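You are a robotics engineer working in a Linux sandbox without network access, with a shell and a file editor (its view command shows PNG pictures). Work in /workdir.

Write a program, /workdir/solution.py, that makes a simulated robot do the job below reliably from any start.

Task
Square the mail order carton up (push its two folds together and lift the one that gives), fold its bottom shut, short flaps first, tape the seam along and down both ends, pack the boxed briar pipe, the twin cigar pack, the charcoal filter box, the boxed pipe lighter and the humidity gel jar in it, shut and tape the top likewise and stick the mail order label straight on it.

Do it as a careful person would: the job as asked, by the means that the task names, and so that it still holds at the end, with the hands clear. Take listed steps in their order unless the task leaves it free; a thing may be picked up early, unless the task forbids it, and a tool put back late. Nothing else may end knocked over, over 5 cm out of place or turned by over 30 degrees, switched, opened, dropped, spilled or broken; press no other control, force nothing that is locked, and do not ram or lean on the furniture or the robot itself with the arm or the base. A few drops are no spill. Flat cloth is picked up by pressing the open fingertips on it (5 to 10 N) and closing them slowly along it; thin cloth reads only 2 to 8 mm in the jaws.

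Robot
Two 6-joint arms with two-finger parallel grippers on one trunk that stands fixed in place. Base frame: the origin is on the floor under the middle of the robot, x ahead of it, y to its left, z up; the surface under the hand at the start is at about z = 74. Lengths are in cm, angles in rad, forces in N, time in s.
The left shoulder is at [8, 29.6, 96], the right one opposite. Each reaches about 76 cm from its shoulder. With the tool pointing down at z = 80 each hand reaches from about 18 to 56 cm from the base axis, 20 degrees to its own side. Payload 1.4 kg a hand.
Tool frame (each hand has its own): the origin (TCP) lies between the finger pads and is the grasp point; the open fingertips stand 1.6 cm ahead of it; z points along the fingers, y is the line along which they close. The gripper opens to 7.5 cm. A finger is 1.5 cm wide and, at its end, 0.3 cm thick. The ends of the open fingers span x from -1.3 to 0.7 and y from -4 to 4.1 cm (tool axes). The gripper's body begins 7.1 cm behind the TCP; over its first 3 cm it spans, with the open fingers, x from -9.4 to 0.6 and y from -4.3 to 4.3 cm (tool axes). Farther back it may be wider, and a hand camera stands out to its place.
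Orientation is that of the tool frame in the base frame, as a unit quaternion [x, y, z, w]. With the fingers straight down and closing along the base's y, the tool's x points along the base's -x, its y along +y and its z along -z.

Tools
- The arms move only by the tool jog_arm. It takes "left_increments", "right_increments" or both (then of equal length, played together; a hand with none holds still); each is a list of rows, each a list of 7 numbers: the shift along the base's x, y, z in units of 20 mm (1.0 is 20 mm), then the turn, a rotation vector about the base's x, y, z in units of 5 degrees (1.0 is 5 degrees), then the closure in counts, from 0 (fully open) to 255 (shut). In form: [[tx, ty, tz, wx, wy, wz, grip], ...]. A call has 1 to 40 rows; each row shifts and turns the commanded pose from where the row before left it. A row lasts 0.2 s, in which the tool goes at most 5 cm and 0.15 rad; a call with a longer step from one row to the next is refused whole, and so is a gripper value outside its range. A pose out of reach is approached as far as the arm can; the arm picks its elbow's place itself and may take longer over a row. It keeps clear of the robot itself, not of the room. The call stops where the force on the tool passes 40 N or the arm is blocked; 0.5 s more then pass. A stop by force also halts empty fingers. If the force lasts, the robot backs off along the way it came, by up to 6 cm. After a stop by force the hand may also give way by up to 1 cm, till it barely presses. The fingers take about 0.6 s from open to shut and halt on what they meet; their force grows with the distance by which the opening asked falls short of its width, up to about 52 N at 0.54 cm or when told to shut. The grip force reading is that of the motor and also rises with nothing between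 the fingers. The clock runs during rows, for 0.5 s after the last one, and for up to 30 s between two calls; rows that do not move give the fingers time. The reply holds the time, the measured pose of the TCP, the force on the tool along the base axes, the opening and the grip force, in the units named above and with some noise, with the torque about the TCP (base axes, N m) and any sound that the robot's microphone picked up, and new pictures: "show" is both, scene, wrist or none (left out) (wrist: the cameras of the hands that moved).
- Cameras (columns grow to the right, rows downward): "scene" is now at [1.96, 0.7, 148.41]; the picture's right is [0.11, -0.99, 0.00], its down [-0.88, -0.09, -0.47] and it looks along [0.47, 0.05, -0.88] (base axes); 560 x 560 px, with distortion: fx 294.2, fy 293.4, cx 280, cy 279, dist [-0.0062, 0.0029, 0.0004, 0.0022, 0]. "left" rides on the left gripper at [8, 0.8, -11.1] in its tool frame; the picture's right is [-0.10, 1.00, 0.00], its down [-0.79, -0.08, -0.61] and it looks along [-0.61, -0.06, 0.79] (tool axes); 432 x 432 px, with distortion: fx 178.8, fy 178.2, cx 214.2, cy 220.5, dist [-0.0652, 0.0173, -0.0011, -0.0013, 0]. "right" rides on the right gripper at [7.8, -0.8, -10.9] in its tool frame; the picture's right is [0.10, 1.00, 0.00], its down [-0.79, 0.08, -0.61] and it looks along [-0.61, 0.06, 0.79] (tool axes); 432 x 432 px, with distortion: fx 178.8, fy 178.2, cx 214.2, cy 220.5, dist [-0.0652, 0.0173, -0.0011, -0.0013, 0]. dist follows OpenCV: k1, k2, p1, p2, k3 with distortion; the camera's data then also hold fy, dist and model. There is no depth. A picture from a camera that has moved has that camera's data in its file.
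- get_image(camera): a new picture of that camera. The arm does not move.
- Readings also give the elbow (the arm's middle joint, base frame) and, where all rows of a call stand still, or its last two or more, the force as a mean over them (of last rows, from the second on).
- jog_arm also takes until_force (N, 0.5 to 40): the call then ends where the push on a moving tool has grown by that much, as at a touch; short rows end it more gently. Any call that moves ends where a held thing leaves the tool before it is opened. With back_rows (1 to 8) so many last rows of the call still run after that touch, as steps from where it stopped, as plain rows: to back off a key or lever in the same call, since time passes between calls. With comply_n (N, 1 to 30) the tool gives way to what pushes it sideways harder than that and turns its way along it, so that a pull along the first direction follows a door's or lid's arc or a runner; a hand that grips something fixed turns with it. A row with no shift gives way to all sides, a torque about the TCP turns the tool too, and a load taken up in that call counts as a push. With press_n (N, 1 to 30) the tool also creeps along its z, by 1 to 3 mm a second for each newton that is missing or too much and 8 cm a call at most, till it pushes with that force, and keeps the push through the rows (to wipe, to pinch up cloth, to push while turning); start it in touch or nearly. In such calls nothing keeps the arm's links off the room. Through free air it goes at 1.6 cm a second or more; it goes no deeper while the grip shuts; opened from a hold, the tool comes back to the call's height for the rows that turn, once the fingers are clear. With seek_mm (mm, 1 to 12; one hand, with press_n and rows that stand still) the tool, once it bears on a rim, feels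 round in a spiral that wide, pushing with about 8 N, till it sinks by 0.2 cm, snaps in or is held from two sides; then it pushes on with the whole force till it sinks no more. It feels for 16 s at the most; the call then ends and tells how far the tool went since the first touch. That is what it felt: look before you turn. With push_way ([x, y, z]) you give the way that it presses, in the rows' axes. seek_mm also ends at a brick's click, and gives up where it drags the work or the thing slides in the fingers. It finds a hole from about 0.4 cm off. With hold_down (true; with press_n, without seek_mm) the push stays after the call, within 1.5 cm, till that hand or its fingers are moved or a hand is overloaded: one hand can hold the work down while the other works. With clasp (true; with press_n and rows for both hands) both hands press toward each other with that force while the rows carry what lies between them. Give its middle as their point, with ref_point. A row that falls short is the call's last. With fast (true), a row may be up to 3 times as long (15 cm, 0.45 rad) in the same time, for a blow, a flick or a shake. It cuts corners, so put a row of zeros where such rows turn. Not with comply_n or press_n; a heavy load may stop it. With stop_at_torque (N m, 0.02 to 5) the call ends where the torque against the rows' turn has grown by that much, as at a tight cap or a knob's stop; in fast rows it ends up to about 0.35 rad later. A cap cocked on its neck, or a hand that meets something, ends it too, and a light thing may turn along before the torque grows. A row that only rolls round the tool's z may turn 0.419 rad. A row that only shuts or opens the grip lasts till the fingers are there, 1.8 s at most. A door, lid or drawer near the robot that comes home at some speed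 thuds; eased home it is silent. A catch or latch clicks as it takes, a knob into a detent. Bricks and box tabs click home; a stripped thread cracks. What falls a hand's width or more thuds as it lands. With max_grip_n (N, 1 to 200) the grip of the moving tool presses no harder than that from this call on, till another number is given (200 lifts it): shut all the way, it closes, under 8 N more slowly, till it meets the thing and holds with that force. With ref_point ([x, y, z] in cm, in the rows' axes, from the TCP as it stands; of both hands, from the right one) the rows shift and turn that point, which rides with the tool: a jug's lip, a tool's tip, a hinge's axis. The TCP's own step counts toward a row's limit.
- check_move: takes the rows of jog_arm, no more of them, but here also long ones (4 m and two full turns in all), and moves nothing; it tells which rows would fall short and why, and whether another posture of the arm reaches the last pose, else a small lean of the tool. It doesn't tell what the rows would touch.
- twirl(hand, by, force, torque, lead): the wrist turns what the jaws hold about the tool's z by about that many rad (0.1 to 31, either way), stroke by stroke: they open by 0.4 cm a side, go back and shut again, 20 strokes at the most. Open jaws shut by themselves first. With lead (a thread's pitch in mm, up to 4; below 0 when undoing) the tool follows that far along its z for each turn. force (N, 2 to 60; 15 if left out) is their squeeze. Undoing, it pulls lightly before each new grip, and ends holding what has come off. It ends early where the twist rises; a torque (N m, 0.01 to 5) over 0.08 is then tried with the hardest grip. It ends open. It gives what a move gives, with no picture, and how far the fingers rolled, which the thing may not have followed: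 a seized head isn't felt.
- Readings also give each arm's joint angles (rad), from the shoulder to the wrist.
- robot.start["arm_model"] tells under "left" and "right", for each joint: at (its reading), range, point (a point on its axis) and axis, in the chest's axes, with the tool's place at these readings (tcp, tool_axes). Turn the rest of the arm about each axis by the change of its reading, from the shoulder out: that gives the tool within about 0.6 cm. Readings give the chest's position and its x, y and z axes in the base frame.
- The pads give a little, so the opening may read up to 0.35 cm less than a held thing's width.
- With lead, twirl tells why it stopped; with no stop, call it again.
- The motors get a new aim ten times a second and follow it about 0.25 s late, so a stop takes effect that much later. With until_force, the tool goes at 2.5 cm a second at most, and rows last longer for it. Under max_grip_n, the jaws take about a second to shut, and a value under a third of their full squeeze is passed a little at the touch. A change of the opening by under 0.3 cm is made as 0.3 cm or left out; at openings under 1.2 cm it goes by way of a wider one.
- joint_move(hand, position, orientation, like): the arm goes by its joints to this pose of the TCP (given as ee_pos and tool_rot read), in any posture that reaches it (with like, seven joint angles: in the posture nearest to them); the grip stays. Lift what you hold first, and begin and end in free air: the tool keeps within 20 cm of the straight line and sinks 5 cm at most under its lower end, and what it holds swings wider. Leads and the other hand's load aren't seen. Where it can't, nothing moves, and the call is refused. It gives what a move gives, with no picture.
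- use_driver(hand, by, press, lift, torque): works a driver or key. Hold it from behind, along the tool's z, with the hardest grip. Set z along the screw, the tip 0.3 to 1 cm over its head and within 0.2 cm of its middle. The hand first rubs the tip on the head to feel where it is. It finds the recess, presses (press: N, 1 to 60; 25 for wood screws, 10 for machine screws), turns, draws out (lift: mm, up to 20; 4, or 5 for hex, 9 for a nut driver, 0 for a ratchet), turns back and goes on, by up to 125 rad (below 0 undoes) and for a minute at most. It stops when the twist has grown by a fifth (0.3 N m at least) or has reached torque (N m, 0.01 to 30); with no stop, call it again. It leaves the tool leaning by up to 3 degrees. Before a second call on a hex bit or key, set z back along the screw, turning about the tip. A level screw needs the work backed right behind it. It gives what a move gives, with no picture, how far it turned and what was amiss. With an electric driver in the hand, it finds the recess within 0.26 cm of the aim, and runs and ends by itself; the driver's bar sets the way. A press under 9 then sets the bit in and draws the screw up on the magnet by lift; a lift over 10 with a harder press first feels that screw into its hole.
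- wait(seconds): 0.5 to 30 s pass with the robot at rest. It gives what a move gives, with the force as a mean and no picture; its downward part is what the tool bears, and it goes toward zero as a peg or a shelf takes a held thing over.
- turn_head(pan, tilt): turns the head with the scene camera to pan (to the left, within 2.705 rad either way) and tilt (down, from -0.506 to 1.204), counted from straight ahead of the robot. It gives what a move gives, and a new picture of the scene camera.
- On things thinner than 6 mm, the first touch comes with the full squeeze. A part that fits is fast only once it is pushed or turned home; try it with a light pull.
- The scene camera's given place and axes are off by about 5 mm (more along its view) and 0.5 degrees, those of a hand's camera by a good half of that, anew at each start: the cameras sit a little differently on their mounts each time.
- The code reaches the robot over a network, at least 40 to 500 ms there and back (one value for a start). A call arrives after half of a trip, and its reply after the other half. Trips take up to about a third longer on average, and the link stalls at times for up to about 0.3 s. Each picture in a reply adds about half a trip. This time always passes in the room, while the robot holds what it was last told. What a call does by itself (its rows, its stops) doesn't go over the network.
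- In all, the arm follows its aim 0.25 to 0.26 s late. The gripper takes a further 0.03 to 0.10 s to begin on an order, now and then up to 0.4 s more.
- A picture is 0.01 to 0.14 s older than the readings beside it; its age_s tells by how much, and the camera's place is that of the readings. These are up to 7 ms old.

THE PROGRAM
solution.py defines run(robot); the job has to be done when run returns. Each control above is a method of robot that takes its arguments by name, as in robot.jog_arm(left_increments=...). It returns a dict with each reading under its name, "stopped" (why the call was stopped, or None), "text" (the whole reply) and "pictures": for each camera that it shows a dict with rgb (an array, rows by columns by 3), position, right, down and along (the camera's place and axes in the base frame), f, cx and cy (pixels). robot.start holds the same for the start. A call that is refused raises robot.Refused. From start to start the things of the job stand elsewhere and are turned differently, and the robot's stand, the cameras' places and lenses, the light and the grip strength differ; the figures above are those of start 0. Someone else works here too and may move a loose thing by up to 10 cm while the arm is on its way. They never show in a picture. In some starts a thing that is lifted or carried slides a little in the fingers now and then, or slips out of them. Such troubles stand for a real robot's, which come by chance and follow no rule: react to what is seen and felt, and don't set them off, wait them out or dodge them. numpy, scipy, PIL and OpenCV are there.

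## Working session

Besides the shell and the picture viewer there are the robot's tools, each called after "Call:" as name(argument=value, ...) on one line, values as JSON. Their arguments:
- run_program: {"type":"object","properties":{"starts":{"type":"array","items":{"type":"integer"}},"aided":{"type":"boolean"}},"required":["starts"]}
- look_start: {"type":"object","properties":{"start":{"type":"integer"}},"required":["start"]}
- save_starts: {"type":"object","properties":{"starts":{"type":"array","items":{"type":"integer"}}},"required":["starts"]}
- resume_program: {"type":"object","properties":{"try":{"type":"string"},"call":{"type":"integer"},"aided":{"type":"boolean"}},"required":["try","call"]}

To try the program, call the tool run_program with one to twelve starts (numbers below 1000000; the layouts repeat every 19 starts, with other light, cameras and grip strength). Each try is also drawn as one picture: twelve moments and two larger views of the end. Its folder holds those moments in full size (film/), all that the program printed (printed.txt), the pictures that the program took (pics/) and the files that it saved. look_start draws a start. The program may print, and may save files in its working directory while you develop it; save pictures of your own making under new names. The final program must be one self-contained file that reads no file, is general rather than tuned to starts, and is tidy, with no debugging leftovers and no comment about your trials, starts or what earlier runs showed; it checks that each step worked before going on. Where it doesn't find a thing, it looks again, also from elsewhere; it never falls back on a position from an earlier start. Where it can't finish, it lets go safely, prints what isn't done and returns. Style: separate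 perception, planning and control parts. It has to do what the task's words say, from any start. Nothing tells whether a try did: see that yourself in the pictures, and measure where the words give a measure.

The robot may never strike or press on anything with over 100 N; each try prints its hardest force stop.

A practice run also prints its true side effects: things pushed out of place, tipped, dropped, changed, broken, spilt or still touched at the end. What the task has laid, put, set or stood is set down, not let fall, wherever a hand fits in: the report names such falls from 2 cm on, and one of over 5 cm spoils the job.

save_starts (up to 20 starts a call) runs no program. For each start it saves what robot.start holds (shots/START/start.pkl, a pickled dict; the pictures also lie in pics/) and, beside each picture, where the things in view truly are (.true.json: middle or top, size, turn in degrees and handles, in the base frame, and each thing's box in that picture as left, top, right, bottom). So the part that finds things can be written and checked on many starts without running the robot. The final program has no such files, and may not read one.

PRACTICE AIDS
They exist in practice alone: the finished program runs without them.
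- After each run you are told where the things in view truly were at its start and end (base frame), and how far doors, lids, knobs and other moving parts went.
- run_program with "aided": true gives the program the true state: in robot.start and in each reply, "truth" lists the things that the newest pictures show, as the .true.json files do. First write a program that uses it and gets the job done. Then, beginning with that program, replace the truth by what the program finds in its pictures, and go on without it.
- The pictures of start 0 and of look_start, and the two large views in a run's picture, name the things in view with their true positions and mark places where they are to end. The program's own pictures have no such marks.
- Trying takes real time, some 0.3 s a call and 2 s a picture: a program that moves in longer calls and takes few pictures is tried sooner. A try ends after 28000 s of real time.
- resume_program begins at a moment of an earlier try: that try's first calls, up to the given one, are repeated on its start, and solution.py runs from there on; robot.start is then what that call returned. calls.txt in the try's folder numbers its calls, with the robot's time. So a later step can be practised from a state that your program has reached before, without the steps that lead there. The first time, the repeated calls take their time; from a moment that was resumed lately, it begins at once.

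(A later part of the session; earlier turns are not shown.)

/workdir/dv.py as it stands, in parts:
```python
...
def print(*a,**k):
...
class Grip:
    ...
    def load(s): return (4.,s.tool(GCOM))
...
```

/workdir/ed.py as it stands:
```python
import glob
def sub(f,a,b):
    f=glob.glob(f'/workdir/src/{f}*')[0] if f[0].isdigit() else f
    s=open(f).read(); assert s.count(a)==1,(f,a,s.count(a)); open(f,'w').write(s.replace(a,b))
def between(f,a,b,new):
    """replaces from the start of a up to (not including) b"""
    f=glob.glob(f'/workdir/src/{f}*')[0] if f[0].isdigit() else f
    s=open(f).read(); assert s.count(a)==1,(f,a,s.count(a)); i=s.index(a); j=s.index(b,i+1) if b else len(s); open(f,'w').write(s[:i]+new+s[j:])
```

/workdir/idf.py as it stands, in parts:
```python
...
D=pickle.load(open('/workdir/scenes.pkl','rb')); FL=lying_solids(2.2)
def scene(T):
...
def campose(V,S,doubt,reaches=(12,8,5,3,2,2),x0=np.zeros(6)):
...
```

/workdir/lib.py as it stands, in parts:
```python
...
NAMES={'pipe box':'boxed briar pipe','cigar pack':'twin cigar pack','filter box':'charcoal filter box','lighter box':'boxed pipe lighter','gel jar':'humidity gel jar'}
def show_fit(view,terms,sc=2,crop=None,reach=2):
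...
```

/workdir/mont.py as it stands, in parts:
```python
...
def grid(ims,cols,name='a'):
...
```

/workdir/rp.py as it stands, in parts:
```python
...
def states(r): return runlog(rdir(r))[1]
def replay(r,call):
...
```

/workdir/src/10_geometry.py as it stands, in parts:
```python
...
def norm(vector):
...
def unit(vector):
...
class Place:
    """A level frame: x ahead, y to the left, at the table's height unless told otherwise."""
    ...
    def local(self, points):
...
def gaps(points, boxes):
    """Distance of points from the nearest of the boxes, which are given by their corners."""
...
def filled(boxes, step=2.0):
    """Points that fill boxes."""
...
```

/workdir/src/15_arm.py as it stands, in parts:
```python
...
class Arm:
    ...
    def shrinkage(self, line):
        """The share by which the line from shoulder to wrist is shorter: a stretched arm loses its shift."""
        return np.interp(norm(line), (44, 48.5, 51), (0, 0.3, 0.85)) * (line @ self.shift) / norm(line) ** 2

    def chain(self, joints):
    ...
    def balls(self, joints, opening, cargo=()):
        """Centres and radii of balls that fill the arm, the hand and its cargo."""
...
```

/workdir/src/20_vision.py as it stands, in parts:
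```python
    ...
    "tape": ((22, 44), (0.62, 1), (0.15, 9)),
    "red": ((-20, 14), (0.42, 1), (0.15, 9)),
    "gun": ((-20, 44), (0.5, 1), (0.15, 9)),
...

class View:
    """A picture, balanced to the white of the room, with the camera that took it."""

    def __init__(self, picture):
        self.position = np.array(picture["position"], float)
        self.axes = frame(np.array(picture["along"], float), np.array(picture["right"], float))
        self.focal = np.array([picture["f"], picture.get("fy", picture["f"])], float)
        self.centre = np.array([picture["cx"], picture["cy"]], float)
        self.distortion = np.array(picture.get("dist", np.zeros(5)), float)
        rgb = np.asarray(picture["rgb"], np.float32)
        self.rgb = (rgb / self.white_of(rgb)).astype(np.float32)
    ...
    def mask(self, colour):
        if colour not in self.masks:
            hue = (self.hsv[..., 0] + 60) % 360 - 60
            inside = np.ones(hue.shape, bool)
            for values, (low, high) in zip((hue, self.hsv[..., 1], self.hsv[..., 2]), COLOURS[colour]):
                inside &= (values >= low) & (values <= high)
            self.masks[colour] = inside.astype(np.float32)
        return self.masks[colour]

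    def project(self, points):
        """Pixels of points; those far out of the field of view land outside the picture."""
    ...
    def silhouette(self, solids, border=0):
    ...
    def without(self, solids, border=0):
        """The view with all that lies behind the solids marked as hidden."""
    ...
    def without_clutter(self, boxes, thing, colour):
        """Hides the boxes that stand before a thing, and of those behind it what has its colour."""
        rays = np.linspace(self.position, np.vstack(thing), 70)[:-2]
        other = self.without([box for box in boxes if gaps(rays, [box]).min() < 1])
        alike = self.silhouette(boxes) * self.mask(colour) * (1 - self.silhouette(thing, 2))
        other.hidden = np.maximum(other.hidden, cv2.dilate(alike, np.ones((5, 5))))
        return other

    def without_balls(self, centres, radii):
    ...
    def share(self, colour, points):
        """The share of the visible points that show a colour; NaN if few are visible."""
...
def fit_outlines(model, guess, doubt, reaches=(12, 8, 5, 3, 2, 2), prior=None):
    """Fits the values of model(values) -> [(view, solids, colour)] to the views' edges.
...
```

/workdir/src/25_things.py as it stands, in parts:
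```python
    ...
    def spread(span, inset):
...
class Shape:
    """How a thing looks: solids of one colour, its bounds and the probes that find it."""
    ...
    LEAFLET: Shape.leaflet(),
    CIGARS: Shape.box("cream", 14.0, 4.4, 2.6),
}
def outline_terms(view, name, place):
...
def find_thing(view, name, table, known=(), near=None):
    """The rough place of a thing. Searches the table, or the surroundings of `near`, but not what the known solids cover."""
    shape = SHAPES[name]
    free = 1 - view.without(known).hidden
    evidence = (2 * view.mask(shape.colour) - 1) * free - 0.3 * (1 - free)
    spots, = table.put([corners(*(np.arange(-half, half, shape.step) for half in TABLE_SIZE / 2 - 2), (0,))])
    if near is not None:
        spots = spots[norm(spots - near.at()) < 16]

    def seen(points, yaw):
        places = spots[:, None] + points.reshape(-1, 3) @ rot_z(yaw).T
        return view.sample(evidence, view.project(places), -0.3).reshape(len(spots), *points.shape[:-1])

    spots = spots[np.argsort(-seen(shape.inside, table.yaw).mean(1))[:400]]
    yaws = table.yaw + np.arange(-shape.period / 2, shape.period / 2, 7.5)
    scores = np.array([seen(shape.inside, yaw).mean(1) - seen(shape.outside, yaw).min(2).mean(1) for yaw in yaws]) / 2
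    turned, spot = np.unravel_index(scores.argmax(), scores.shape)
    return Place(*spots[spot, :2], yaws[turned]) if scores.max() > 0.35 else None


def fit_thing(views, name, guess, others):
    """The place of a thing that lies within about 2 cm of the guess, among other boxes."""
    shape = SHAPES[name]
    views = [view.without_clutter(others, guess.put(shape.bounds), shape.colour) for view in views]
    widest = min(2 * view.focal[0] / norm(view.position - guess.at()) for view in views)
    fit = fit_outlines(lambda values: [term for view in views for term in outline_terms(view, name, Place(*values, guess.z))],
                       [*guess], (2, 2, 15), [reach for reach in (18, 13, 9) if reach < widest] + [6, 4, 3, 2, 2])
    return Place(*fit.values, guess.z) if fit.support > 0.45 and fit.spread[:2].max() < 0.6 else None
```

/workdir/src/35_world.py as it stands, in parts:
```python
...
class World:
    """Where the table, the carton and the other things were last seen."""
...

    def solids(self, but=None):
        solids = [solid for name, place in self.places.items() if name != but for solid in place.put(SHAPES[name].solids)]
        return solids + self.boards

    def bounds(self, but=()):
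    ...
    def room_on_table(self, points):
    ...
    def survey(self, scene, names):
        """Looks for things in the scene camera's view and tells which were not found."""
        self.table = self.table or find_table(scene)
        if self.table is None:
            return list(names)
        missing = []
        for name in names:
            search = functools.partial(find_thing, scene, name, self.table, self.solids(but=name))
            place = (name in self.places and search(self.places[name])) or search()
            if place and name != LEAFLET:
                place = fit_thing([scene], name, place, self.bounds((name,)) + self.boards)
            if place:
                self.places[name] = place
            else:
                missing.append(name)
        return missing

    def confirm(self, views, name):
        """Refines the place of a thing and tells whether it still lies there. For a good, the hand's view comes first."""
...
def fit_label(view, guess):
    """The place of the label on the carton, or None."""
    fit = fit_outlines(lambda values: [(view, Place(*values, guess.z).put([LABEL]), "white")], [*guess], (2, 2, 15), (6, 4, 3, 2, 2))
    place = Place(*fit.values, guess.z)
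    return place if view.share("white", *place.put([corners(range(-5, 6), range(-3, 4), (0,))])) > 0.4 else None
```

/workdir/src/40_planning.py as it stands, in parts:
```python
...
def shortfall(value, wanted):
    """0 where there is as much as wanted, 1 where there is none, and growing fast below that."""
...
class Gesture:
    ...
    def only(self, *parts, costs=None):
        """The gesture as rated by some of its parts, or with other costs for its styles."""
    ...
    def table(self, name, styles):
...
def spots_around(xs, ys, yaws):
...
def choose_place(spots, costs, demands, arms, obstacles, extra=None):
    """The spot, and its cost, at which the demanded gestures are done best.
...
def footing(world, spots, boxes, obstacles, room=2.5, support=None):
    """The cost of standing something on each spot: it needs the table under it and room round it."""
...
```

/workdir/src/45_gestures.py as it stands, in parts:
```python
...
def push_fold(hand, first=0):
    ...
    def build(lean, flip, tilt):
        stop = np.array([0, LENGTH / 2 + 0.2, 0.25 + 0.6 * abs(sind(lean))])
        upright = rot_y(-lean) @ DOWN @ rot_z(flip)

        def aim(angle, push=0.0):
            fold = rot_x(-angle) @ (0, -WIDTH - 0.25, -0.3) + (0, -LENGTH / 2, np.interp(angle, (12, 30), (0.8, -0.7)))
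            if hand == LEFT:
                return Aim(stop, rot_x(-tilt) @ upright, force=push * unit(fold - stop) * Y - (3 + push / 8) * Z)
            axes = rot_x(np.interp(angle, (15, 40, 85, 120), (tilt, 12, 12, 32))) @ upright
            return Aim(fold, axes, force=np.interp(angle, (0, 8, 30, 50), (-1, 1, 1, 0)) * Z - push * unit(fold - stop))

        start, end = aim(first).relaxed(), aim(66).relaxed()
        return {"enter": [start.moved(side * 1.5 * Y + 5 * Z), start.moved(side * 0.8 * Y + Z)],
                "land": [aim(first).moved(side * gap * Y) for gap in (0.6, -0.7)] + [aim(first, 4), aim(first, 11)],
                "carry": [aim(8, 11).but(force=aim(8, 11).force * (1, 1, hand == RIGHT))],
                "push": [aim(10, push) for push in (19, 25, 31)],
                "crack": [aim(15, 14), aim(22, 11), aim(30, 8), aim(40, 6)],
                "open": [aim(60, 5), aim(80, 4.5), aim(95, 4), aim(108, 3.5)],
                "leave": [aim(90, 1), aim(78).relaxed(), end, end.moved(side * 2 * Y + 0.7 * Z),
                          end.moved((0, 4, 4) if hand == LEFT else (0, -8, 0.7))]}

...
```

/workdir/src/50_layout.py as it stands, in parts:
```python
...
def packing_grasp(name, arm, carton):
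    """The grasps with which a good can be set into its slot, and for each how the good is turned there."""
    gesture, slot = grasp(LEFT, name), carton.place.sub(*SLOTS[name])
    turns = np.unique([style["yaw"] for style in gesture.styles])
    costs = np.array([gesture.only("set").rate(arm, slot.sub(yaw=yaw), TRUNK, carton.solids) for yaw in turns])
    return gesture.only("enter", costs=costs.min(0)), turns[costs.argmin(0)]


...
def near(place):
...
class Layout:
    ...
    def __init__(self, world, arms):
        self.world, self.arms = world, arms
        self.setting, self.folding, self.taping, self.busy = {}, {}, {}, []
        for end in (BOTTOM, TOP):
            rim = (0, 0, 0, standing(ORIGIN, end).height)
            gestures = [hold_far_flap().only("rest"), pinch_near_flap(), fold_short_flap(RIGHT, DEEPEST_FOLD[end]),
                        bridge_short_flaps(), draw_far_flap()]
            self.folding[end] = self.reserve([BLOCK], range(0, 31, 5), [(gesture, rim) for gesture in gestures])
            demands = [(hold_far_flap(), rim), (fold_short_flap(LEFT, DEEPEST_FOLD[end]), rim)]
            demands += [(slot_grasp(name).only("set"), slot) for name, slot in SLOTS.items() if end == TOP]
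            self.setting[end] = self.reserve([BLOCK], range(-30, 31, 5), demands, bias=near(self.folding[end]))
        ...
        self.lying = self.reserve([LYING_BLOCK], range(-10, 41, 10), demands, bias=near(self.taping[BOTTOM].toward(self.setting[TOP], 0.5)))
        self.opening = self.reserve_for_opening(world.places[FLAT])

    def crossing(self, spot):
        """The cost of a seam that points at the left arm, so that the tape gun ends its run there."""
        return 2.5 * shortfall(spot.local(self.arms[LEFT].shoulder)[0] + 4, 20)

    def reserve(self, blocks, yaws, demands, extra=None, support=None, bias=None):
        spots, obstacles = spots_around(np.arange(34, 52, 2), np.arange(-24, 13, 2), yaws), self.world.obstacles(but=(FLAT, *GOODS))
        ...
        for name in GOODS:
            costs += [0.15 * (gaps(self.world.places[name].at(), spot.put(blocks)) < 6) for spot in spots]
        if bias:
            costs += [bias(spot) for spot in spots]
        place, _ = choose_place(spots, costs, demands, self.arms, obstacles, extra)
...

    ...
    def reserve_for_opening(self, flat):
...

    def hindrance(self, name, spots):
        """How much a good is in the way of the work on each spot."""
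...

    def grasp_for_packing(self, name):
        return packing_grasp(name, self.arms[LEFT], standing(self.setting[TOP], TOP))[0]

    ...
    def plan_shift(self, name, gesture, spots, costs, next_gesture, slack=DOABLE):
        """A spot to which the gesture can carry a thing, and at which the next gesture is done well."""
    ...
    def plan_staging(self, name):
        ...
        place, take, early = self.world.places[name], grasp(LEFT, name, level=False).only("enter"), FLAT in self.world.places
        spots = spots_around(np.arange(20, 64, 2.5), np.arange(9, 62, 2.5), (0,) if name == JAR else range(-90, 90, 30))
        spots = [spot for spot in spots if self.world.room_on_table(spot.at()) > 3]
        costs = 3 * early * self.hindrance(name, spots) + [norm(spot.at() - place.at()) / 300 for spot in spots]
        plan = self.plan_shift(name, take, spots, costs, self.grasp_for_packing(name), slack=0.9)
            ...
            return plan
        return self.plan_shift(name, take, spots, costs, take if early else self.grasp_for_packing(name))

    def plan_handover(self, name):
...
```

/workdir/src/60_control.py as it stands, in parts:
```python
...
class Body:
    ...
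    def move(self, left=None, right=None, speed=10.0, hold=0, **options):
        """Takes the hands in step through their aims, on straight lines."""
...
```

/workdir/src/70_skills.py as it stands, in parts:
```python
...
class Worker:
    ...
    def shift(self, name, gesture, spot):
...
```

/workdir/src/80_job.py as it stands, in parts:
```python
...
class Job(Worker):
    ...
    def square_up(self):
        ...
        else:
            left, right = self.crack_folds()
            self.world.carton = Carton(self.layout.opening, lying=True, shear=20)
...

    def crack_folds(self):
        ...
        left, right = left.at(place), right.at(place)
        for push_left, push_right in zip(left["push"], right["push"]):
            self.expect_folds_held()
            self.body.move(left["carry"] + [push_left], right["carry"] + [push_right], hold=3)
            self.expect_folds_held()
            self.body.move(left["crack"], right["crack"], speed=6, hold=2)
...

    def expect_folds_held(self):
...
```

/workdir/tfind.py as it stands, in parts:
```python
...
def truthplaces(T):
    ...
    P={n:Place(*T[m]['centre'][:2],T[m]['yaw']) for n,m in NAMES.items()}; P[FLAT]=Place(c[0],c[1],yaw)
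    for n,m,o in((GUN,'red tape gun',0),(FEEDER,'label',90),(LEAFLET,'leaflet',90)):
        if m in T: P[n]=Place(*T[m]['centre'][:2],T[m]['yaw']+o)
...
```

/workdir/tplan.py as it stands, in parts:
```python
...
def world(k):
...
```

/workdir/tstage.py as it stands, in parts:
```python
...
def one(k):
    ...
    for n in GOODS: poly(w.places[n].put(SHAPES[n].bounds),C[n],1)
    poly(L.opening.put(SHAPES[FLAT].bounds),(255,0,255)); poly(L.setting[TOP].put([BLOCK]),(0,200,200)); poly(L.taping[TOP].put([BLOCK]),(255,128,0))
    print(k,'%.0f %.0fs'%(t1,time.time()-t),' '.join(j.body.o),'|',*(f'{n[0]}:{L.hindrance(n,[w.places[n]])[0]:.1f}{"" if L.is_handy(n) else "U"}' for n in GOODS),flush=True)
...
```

View /workdir/v/a.png

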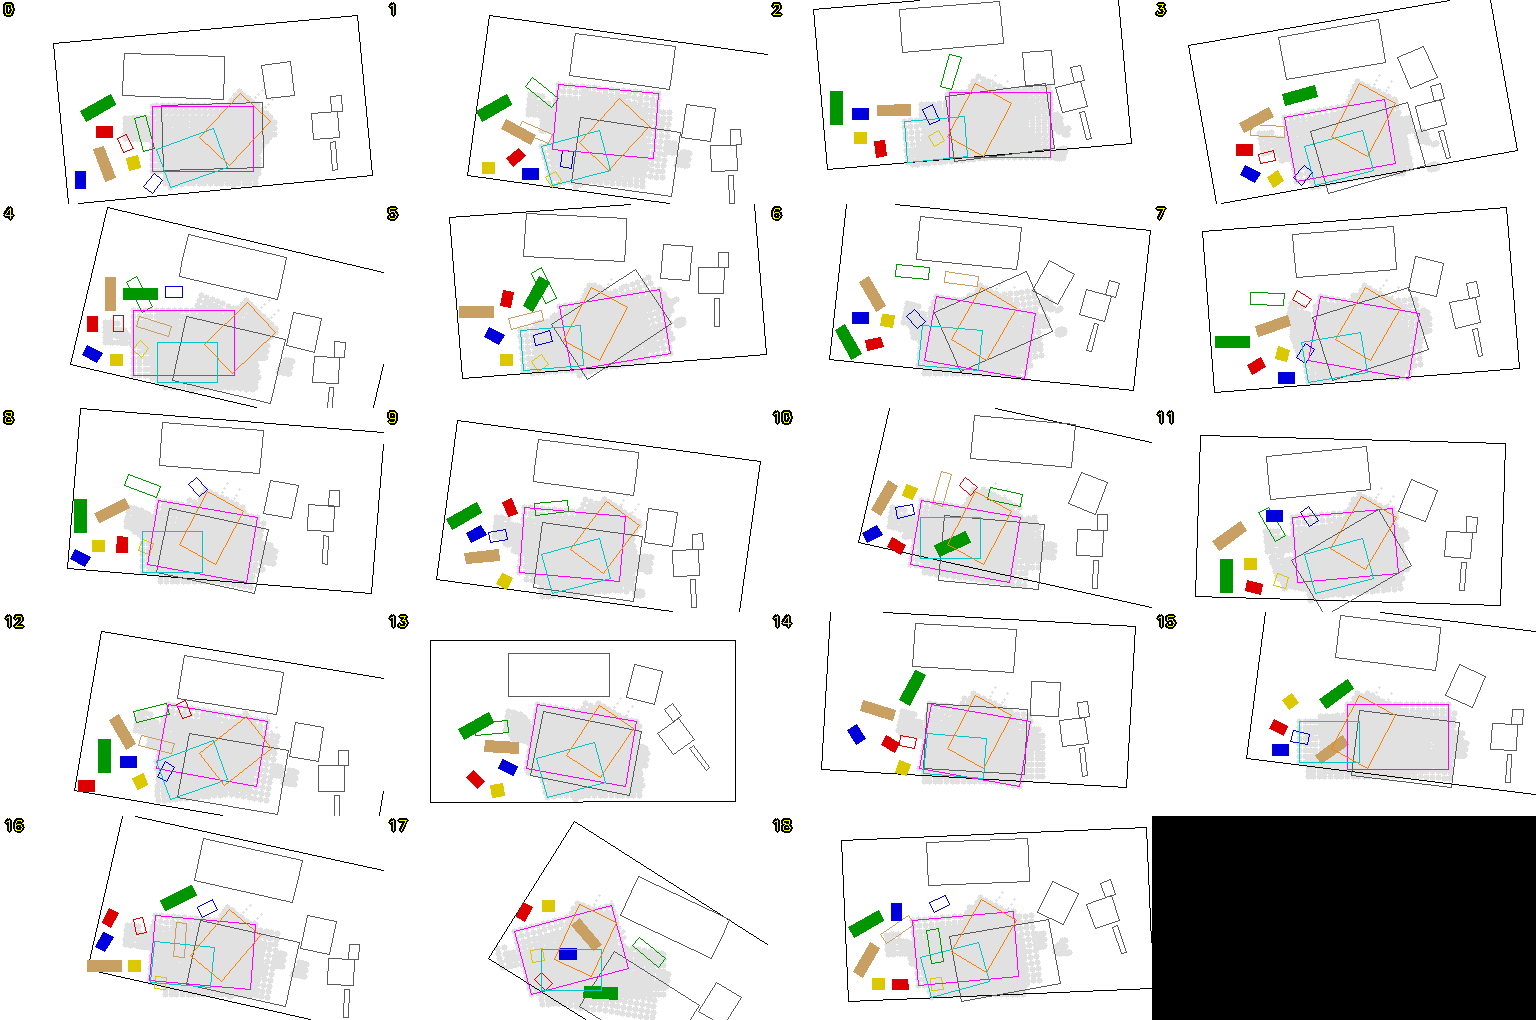

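```bash
cd /workdir; for d in runs/066* runs/067*; do echo $d $(grep -E "crack_fold" $d/out.txt | grep -B2 -m1 -E " W[0-9]" | sed 's/crack_fold//; s/^[0-9]* //' | tr '\n' '|'); done | sed 's/runs.//; s/start//'
```

```text
066_0 105 L(-0.1,0.3,-0.0) R(-0.3,1.3,0.0) |107 L(-0.0,-0.4,-0.0) R(-0.1,0.6,0.0) |110 L(-0.0,-0.5,-0.1) R(-0.3,1.0,0.4) W13 |
066_11 110 L(0.8,-0.5,-0.1) R(-1.9,0.9,-0.2) |111 L(0.8,0.1,-0.2) R(0.1,-2.1,-0.4) |110 L(0.8,-0.7,-0.1) R(-2.1,1.4,0.0) W13 |
066_13 104 L(-0.1,0.0,-0.2) |105 L(-0.2,-0.0,-0.1) R(-0.6,0.9,-0.0) |107 L(-0.1,-0.6,0.1) R(0.4,0.7,0.4) W11 |
066_14 104 |105 L(-0.4,0.1,-0.1) R(-0.2,1.1,0.1) |107 L(-0.2,-0.5,0.1) R(0.3,0.7,0.2) W11 |
066_18 105 L(-0.0,0.4,0.1) R(-0.3,1.3,-0.1) |107 L(-0.1,-0.5,0.1) R(0.1,0.5,0.1) |110 L(-0.2,-0.7,0.0) R(-0.2,1.0,0.7) W14 |
066_2 110 L(0.2,-0.5,0.1) R(-0.3,0.7,0.1) |111 R(1.1,-1.9,0.5) |110 R(0.0,1.4,0.5) W15 |
066_4
066_5 110 R(-0.1,1.0,0.1) |111 R(1.1,-1.8,0.6) |110 L(-0.3,-0.5,-0.1) R(-0.1,1.4,0.7) W16 |
066_7 110 L(-0.6,-0.8,0.0) R(-0.0,0.8,0.0) |111 L(-0.5,-0.2,-0.1) R(-0.1,-2.1,-0.3) |110 L(-0.7,-1.0,0.1) R(-0.0,1.2,0.4) W14 |
066_9 104 L(-0.1,-0.1,-0.2) R(0.0,0.1,-0.1) |105 L(-0.2,-0.3,-0.3) R(-0.0,0.7,0.2) |107 L(-0.3,-0.6,-0.1) R(0.2,0.8,0.6) W11 |
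067_1 105 L(0.2,-0.1,-0.0) R(-0.1,0.8,0.0) |108 L(-0.2,-0.5,0.0) R(-0.1,0.9,0.6) |112 L(-0.3,-0.8,0.0) R(0.1,1.4,0.7) W16 |
067_10 105 L(-0.2,0.0,-0.1) R(-0.3,0.9,0.2) |108 L(-0.2,-0.0,-0.1) R(-0.1,1.0,0.3) |112 R(-0.2,1.3,0.5) W13 |
067_12 103 L(-0.2,0.1,-0.0) R(-0.1,-0.1,0.9) |104 L(0.1,-0.0,-0.0) R(-0.2,0.1,0.3) |105 L(0.3,-0.1,-0.1) R(-0.3,0.9,0.7) W3 |
067_15 112 R(-0.2,0.7,0.3) |114 L(-0.2,-0.4,-0.0) R(0.3,-2.3,-0.3) |112 L(-0.2,-0.8,0.2) R(-0.3,1.4,1.2) W17 |
067_16 112 R(0.1,0.8,0.3) |114 L(-0.0,0.1,-0.3) R(0.2,-1.8,-0.2) |112 L(-0.2,-0.7,-0.2) R(-0.0,1.9,1.7) W20 |
067_2 112 R(-0.4,1.1,0.1) |114 L(0.3,0.2,-0.1) R(0.9,-1.7,0.4) |112 L(0.2,-0.3,0.1) R(-0.2,1.5,0.2) W13 |
067_3 112 R(-0.4,0.6,0.1) |114 R(0.8,-1.8,0.0) |112 L(0.1,-0.4,-0.1) R(-0.6,1.1,0.1) W13 |
067_4 112 |114 L(-0.0,-0.0,-0.1) R(0.1,-1.8,-0.4) |112 L(-0.2,-0.6,-0.1) R(-0.1,1.6,0.8) W16 |
067_6 105 L(0.0,-0.2,0.1) R(-0.6,0.6,0.1) |108 L(-0.1,-0.3,0.1) R(0.1,0.5,0.2) |112 R(0.0,0.9,0.2) W13 |
067_8
```

```bash
cd /workdir; export OMP_NUM_THREADS=1; grep -n -E "cigar" runs/067_6/out.txt runs/067_start6/out.txt 2>/dev/null| head; cat > t.py <<'E'
from rp import *
for r in sys.argv[1:]:
  for s in states(r):
    if s[1]!='confirm' or s[3][0]!=CIGARS: continue
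    job,views,a,T=replay(r,s[0]); w=job.world; w.confirm(views,CIGARS); o=''
    for v in views:
        m=cv2.erode(v.silhouette(w.places[CIGARS].put(SHAPES[CIGARS].solids)),np.ones((3,3)))*(1-v.hidden)>0
        c=cv2.erode(v.silhouette(w.places[FLAT].put(SHAPES[FLAT].solids)),np.ones((9,9)))*(1-v.hidden)>0 if FLAT in w.places else m*False
        o+=f' | cig {np.percentile(v.hsv[m][:,1],[10,50,70,90]) if m.any() else ""} card {np.percentile(v.hsv[c][:,1],[2,50]) if c.any() else ""}'
    print(r,s[0],o); break
E
python3 t.py $(ls -d runs/067* | sed 's/.*\///; s/start//')
```

```text
runs/067_start6/out.txt:33:63   CONFIRM cigar pack 1 (69.1,-0.5,-97.9) cig(0.4,0.1,0.1)
runs/067_start6/out.txt:38:71   CONFIRM cigar pack 1 (64.0,1.2,-87.9) cig(0.1,0.2,-0.9)
067_1 61  | cig [0.12 0.16 0.18 0.27] card [0.38 0.4 ] | cig [0.07 0.11 0.14 0.25] card 
067_10 38  | cig [0.16 0.2  0.22 0.32] card [0.34 0.36] | cig [0.11 0.17 0.24 0.25] card [0.02 0.03]
067_12 50  | cig [0.13 0.19 0.22 0.28] card [0.38 0.4 ] | cig [0.07 0.13 0.18 0.27] card [0.01 0.36]
067_15 38  | cig [0.14 0.18 0.21 0.3 ] card [0.37 0.39] | cig [0.1  0.14 0.21 0.36] card [0.3  0.36]
067_16 55  | cig [0.13 0.18 0.21 0.31] card [0.38 0.4 ] | cig [0.07 0.12 0.16 0.25] card [0.33 0.36]
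067_2 306  | cig [0.26 0.37 0.48 0.5 ] card  | cig [0.11 0.16 0.2  0.34] card 
067_3 54  | cig [0.13 0.17 0.2  0.28] card [0.39 0.41] | cig [0.08 0.13 0.18 0.29] card 
067_4 59  | cig [0.15 0.18 0.22 0.26] card [0.39 0.41] | cig [0.1  0.15 0.19 0.32] card [0.33 0.37]
067_6 63  | cig [0.14 0.22 0.31 0.35] card [0.37 0.39] | cig [0.06 0.16 0.22 0.32] card [0.  0.2]
```

```bash
cd /workdir; export OMP_NUM_THREADS=1; cat tfind.py; cat > e.py <<'E'
from ed import *
sub('20','''    "dark":''','''    "ivory": ((-20, 62), (0.05, 0.31), (0.3, 9)),
    "dark":''')
sub('25','CIGARS: Shape.box("cream"','CIGARS: Shape.box("ivory"')
sub('20','''        other = self.without([box for box in boxes if gaps(rays, [box]).min() < 1])''',
'''        other = self.without([box for box in boxes if gaps(rays, [box]).min() < 1 and box[:, 2].max() > TABLE_Z + 2])''')
sub('35','''    def solids(self, but=None):
        solids = [solid for name, place in self.places.items() if name != but for''','''    def solids(self, but=()):
        solids = [solid for name, place in self.places.items() if name not in but for''')
sub('35','''            search = functools.partial(find_thing, scene, name, self.table, self.solids(but=name))
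''','''            rests_on = [FLAT] * (name in self.places and self.places[name].z > TABLE_Z)
            search = functools.partial(find_thing, scene, name, self.table, self.solids(but=(name, *rests_on)))
''')
sub('25','''        spots = spots[norm(spots - near.at()) < 16]
''','''        spots = spots[norm(spots - near.at()) < 16] + (near.z - TABLE_Z) * Z
''')
sub('25','Place(*spots[spot, :2], yaws[turned])','Place(*spots[spot, :2], yaws[turned], spots[spot, 2])')
E
python3 e.py; cat > tconf.py <<'E'
from rp import *
from multiprocessing import Pool
def one(r):
  o=[]; last=None
  for s in states(r):
    if s[1]!='confirm': continue
    job,views,a,T=replay(r,s[0]); w=job.world; n=a[0]
    if last==(n,w.places[n].z): continue
    last=n,w.places[n].z
    t=T.get({**NAMES,GUN:'red tape gun',FEEDER:'label'}.get(n)); ok=w.confirm(views,n); p=w.places[n]
    e=np.round([p.x-t['centre'][0],p.y-t['centre'][1]],1) if t else np.zeros(2)
    if not ok or norm(e)>.55 or n==CIGARS or p.z>74: o.append(f'{s[0]}{n[:3]}{int(ok)}{e}')
  return re.sub(' +',' ',r+' '+' '.join(o))
with Pool(2) as P: print('\n'.join(P.map(one,sys.argv[1:])))
E
python3 tconf.py $(ls -d runs/067* | sed 's/.*\///; s/start//')
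```

```text
from idf import *; import time, lib
def truthplaces(T):
    a,b=np.array(T['back wall']['pivot']),np.array(T['left wall']['centre']); yaw=heading(a-b)+90; c=a+29.49*rot_z(yaw)@Y
    P={n:Place(*T[m]['centre'][:2],T[m]['yaw']) for n,m in NAMES.items()}; P[FLAT]=Place(c[0],c[1],yaw)
    for n,m,o in((GUN,'red tape gun',0),(FEEDER,'label',90),(LEAFLET,'leaflet',90)):
        if m in T: P[n]=Place(*T[m]['centre'][:2],T[m]['yaw']+o)
    return P
if __name__=='__main__':
  print(list(SHAPES))
  for k,d in D.items():
    L=pickle.load(open(f'runs/05{5+(k>9)}_start{k}/log.pkl','rb'))[2]; t0=time.time()
    V=View(d['pic']); campose(V,scene(d['T']),[.5,.5,.7,.5,.5,.5]); V.hidden=V.silhouette([PLATE],3)
    for h in SIDE: c,r=Arm(h).balls(jq(L,h),7.5); V.hide_balls(c,r+1.5)
    tb=find_table(V); known=[]; P=truthplaces(d['T']); out=f'{lib.DBG[1]:.2f}'
    for n in SHAPES:
        p=find_thing(V,n,tb,known)
        out+=f' |{lib.DBG[0]*9.9:.0f}{lib.DBG[1]*9.4:.0f}'
        if p is None: out+=' ---NONE--'; continue
        known+=p.put(SHAPES[n].solids)
        out+=f'{norm(p.at()-P[n].at()):4.1f} {wrap(p.yaw-P[n].yaw,SHAPES[n].period):5.1f}' if n in P else f'({tb.local(p.at())[0]:3.0f} {p.yaw-tb.yaw:4.0f})'
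    print(f'{k:2d}',out,round(time.time()-t0,1))
067_1 61cig1[-0. -0.3]
067_10 38cig1[ 0.4 -0.2] 69lig0[0.2 0.6] 357cig1[ 0.2 -0. ]
067_12 29fil0[-3.7 -4.1] 50cig1[ 0.1 -0.3] 354cig1[ 0.1 -0.2]
067_15 38cig1[-0.1 -0. ] 244cig1[-0.1 0.1] 280gel1[ 0.5 -0.3]
067_16 55cig1[-0.1 -0.2] 71pip1[ 0.6 -0.2] 242cig1[0.2 0.1] 260pip1[0.3 0.5] 297fil1[ 0.7 -0.1]
067_2 61pip1[ 0.9 -0.6] 306cig1[0.3 0.2] 325pip1[0.1 0.6]
067_3 54cig1[0.3 0.1] 247cig1[0.1 0.2]
067_4 22gel0[2.9 7. ] 59cig1[ 0.1 -0.1] 246cig1[0.1 0.2]
067_6 63cig1[ 0.6 -0. ]
067_8 
```

```bash
cd /workdir; export OMP_NUM_THREADS=1; cat > e.py <<'E'
from ed import *
sub('15','''        return np.interp(norm(line), (44, 48.5, 51), (0, 0.3, 0.85)) * (line @ self.shift) / norm(line) ** 2
''','''        gain = unit(line) @ self.shift + 0.5 * self.shift.any()
        return np.interp(norm(line), (44, 48.5, 51), (0, 0.3, 0.85)) * gain / norm(line)
''')
E
python3 e.py; grep -n -A3 "def unit" src/10*; cat > tv.py <<'E'
"""tv.py RUN_START:call ... shows the confirm fit in all views"""
from rp import *
ims=[]
for r,c in (a.split(':') for a in sys.argv[1:]):
    job,views,a,T=replay(r,int(c)); w=job.world; n=a[0]; n=n if isinstance(n,str) else n[0]; g=w.places[n]
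    for v in views:
        v=v.without_clutter(w.bounds((n,))+w.boards,g.put(SHAPES[n].bounds),SHAPES[n].colour)
        fit=fit_outlines(lambda values: outline_terms(v,n,Place(*values,g.z)),[*g],(2,2,15),(18,13,9,6,4,3,2,2)[3*(v.position[2]>130):]); print(fit,g.z)
        u=copy.copy(v); u.rgb=v.rgb*(1-0.5*v.hidden[...,None]); u.rgb[...,2]+=.4*v.mask(SHAPES[n].colour)
        x,y=v.project(g.at()); h=30 if v.position[2]>130 else 90
        ims.append(show_fit(u,[t[1:] for t in outline_terms(v,n,Place(*fit.values,g.z))],180//h,(max(x-h,0),max(y-h,0),x+h,y+h)))
grid(ims,4)
E
python3 tv.py 067_10:69
```

```text
47:def unit(vector):
48-    return np.asarray(vector, float) / norm(vector)[..., None]
49-
50-
Fit(values=array([39.62, -9.34, 25.11]), support=np.float64(0.3333333333333333), spread=array([ 0.25,  0.63, 10.85])) 74.9
Fit(values=array([38.99, -7.7 , 24.05]), support=np.float64(0.3125), spread=array([0.06, 0.05, 1.36])) 74.9
(360, 720, 3)
```

View /workdir/v/a.png

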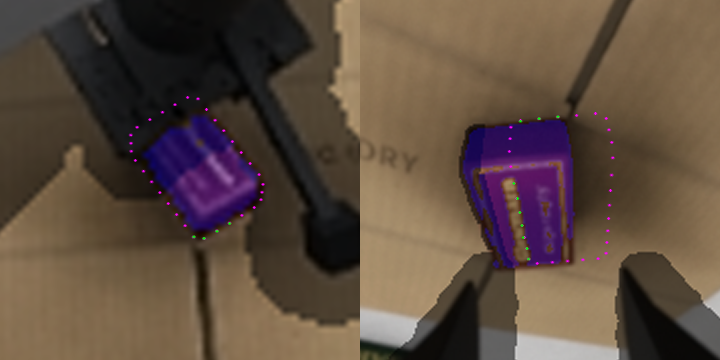

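```bash
cd /workdir; export OMP_NUM_THREADS=1; cat > e.py <<'E'
from ed import *
sub('20','''    "red": ((-20, 14), (0.42, 1), (0.15, 9)),''','''    "red": ((-20, 14), (0.42, 1), (0.07, 9)),''')
sub('20','''

class View:''','''
LETTERED = "red", "green", "blue", "yellow", "ivory"


class View:''')
sub('20','''            self.masks[colour] = inside.astype(np.float32)
''','''            letters = int(0.45 * self.focal[0] / max(self.position[2] - TABLE_Z, 15)) * (colour in LETTERED)
            self.masks[colour] = cv2.morphologyEx(np.float32(inside), cv2.MORPH_CLOSE, np.ones((2 * letters + 1,) * 2))
''')
E
python3 e.py; python3 tconf.py $(ls -d runs/067* | sed 's/.*\///; s/start//'); cat > tsurv.py <<'E'
"""first survey on all saved scenes"""
from tfind import *
from multiprocessing import Pool
def one(k):
    d=D[k]; L=pickle.load(open(f'runs/05{5+(k>9)}_start{k}/log.pkl','rb'))[2]
    V=View(d['pic']); campose(V,scene(d['T']),[.5,.5,.7,.5,.5,.5]); V=V.without([PLATE],3)
    for h in SIDE: c,r=Arm(h).balls(jq(L,h),7.5); V=V.without_balls(c,r+1.5)
    w=World(); m=w.survey(V,SHAPES); P=truthplaces(d['T'])
    return f'{k} {m} '+' '.join(f'{n[:3]}{e:.1f}' for n in w.places if n in P and n!=LEAFLET for e in [norm(w.places[n].at()-P[n].at())] if e>.35)
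with Pool(2) as P: print(' | '.join(P.map(one,list(D))))
E
python3 tsurv.py
```

```text
067_1 61cig1[ 0. -0.3]
067_10 38cig1[ 0.1 -0.2] 69lig0[0.2 0.6] 357cig1[ 0.2 -0. ]
067_12 29fil0[-3.7 -4.1] 50cig1[ 0.1 -0.3] 354cig1[ 0. -0.1]
067_15 38cig1[-0.2 -0. ] 244cig1[-0.1 0.1] 316lig1[-0.7 -0.1]
067_16 55cig1[-0.1 -0.2] 242cig1[0.2 0.1]
067_2 61pip1[ 0.5 -0.3] 306cig1[0.2 0.1]
067_3 54cig1[0.3 0.1] 247cig0[ 0.2 -0. ]
067_4 22gel0[2.9 7. ] 59cig1[ 0.1 -0.1] 246cig1[0.1 0.2] 301fil1[-0.4 -0.4]
067_6 63cig1[0.2 0.2]
067_8 
0 []  | 1 []  | 2 [] gel0.5 | 3 []  | 4 []  | 5 ['tape gun'] lab0.4 | 6 []  | 7 [] gel0.5 | 8 []  | 9 []  | 10 []  | 11 [] tap0.4 cig0.5 | 12 []  | 13 []  | 14 []  | 15 ['tape gun']  | 16 []  | 17 ['tape gun', 'label feeder']  | 18 [] tap0.7
```

```bash
cd /workdir; export OMP_NUM_THREADS=1; python3 tv.py 067_10:69 067_3:247 067_15:316 067_4:301
```

```text
Fit(values=array([39.62, -9.34, 25.11]), support=np.float64(0.3333333333333333), spread=array([ 0.25,  0.63, 10.85])) 74.9
Fit(values=array([39.94, -9.79, 24.57]), support=np.float64(0.2222222222222222), spread=array([0.1 , 0.16, 2.76])) 74.9
Fit(values=array([ 47.45,  35.51, -28.57]), support=np.float64(0.38461538461538464), spread=array([0.21, 0.19, 2.23])) 74.0
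Fit(values=array([ 47.42,  35.91, -32.78]), support=np.float64(0.40384615384615385), spread=array([0.08, 0.06, 0.38])) 74.0
Fit(values=array([51.9 , 27.23, 63.16]), support=np.float64(0.9090909090909091), spread=array([0.16, 0.16, 4.25])) 74.0
Fit(values=array([51.17, 27.1 , 64.12]), support=np.float64(1.0), spread=array([0.06, 0.05, 1.43])) 74.0
Fit(values=array([ 63.59,   7.42, -89.68]), support=np.float64(0.9166666666666666), spread=array([0.15, 0.12, 3.01])) 74.0
Fit(values=array([ 62.96,   7.11, -88.88]), support=np.float64(0.8421052631578947), spread=array([0.03, 0.03, 0.84])) 74.0
(720, 1440, 3)
```

View /workdir/v/a.png

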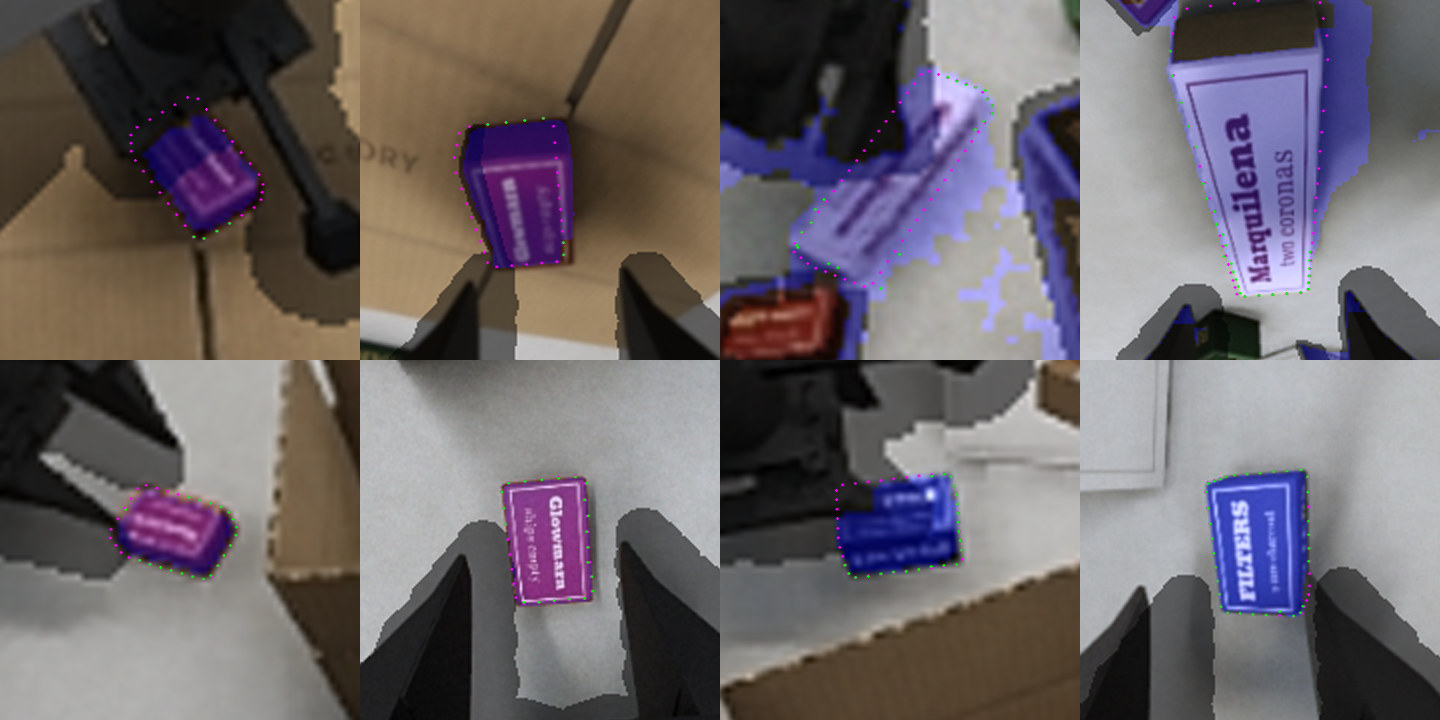

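```bash
cd /workdir; export OMP_NUM_THREADS=1; cat > e.py <<'E'
from ed import *
sub('20','(0.05, 0.31)','(0.065, 0.31)')
sub('25','''    return Place(*fit.values, guess.z) if fit.support > 0.45 and fit.spread[:2].max() < 0.6 else None
''','''    place = Place(*fit.values, guess.z)
    coloured = name in GOODS and any(view.share(shape.colour, *place.put([shape.inside])) > 0.85 for view in views)
    return place if fit.support > (0.2 if coloured else 0.45) and fit.spread[:2].max() < 0.6 else None
''')
# cracking
sub('80','''        for push_left, push_right in zip(left["push"], right["push"]):
            self.expect_folds_held()
            self.body.move(left["carry"] + [push_left], right["carry"] + [push_right], hold=3)
''','''        for push_left, push_right, hold in zip(left["push"], right["push"], itertools.count(4, 6)):
            self.expect_folds_held()
            self.body.move(left["carry"] + [push_left], right["carry"] + [push_right], hold=hold)
''')
sub('45','for push in (19, 25, 31)]','for push in (20, 26, 31, 34, 34)]')
# packing
sub('50','''    return gesture.only("enter", costs=costs.min(0)), turns''','''    return gesture.only("enter", costs=costs.min(0) * (1 + 4 * (costs.min(0) > costs.min() + 1))), turns''')
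# room on the left
sub('50','''        if bias:
''','''        costs += 0.5 * shortfall(self.room_for_goods(spots), 48)
        if bias:
''')
sub('50','''    def reserve(self, blocks''','''    def room_for_goods(self, spots):
        return TABLE_SIZE[1] / 2 - self.world.table.local(np.array([spot.at() for spot in spots]))[:, 1]

    def reserve(self, blocks''')
sub('50','''        self.opening = self.reserve_for_opening(world.places[FLAT])
''','''        self.opening = self.reserve_for_opening(world.places[FLAT])
        for name in (CIGARS, PIPE):
            self.berths[name] = self.reserve_berth(name)
''')
sub('50','''self.setting, self.folding, self.taping, self.busy = {}, {}, {}, []''','''self.setting, self.folding, self.taping, self.berths, self.busy = {}, {}, {}, {}, []''')
between('50','    def hindrance(','    def grasp_for_packing','''    def staging_spots(self, name):
        spots = spots_around(np.arange(20, 68, 2.5), np.arange(4, 62, 2.5), (0,) if name == JAR else range(-90, 90, 30))
        return [spot for spot in spots if self.world.room_on_table(spot.at()) > 3]

    def reserve_berth(self, name):
        """Keeps room for a long box, from where it can be packed."""
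        spots, obstacles = [self.world.places[name]] + self.staging_spots(name), self.world.obstacles(but=(FLAT, *GOODS))
        costs = 3 * self.hindrance(name, spots) + footing(self.world, spots, SHAPES[name].bounds, obstacles)
        costs[1:] += 0.3 + self.room_for_goods(spots[1:]) / 100
        obstacles += self.setting[TOP].put([BLOCK])
        return choose_place(spots, costs, [(self.grasp_for_packing(name), ())], self.arms, obstacles)[0]

    def hindrance(self, name, spots):
        """How much a good is in the way of the work, or of another good's berth, on each spot."""
        berths = [filled(spot.put(SHAPES[other].bounds), 2.5) for other, spot in self.berths.items() if other != name]
        balls = np.vstack(self.busy + [np.pad(points, ((0, 0), (0, 1))) for points in berths])
        balls = balls[balls[:, 2] - balls[:, 3] < TABLE_Z + 7]
        return np.array([shortfall((gaps(balls[:, :3], spot.put(SHAPES[name].bounds)) - balls[:, 3]).min(), 3.0) for spot in spots])

''')
between('50','        spots = spots_around(np.arange(20, 64, 2.5)','        costs = 3 * early','''        spots = self.staging_spots(name)
''')
sub('50','''        return self.plan_shift(name, take, spots, costs, take if early else self.grasp_for_packing(name))
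''','''        slack = 3 * self.hindrance(name, [place])[0] if early else DOABLE
        return self.plan_shift(name, take, spots, costs, take if early else self.grasp_for_packing(name), slack)
''')
E
python3 e.py; python3 tconf.py $(ls -d runs/067* | sed 's/.*\///; s/start//') | tr '\n' ' '; sed -i 's/    poly(L.opening.put/    [poly(p.put(SHAPES[n].bounds),(0,0,0)) for n,p in L.berths.items()]\n    poly(L.opening.put/' tstage.py; python3 tstage.py '[10,15,17,4,16,1,12,6]'
```

```text
067_1 61cig1[ 0.1 -0.1] 067_10 38cig1[ 0.1 -0.1] 69lig1[ 0.6 -0.5] 357cig1[ 0.2 -0. ] 067_12 29fil0[-3.7 -4.1] 50cig1[ 0.1 -0.3] 354cig1[ 0.1 -0.1] 067_15 38cig1[-0.2 -0. ] 244cig1[-0.1 0.1] 316lig1[-0.7 -0.1] 067_16 55cig1[-0.1 -0.2] 242cig1[0.2 0.1] 067_2 61pip1[ 0.5 -0.3] 306cig1[0.2 0.1] 067_3 54cig1[0.3 0.1] 247cig1[0.2 0.3] 067_4 22gel0[2.9 7. ] 59cig1[0.2 0.2] 246cig1[0.1 0.2] 301fil1[-0.4 -0.4] 067_6 63cig1[0.2 0.2] 067_8  15 14 23s fL cL lL lL pL stage63l=1.3 | p:0.0 c:0.1 f:0.0 l:0.2U g:0.0
10 14 24s fL gL cL lR lL pR pL cL | p:0.0 c:0.0 f:0.0 l:0.0U g:0.0
4 31 37s cL pL fL | p:0.0 c:0.0 f:0.0 l:0.0 g:0.1
17 33 43s lL gL fL cL stage63l=1.6 pR pL stage63l=1.2 draw_near69l=1.4 rake fL | p:0.0U c:0.0U f:0.6 l:0.3 g:0.9
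16 21 31s gL lL cL pL fL cL | p:0.0 c:0.0 f:0.0U l:0.1 g:0.0
1 22 30s gL fL cL pL fL | p:0.0 c:0.0 f:0.0U l:0.0 g:0.0
12 28 35s fL cL pL lL | p:0.0 c:0.0 f:0.0 l:0.0 g:0.0
6 35 43s lL fL rake rake pL draw_near69r=4.4 rake cR stage57r=1.4 cL | p:0.0 c:0.0 f:0.0 l:0.0 g:0.0
(408, 1536, 3)
```

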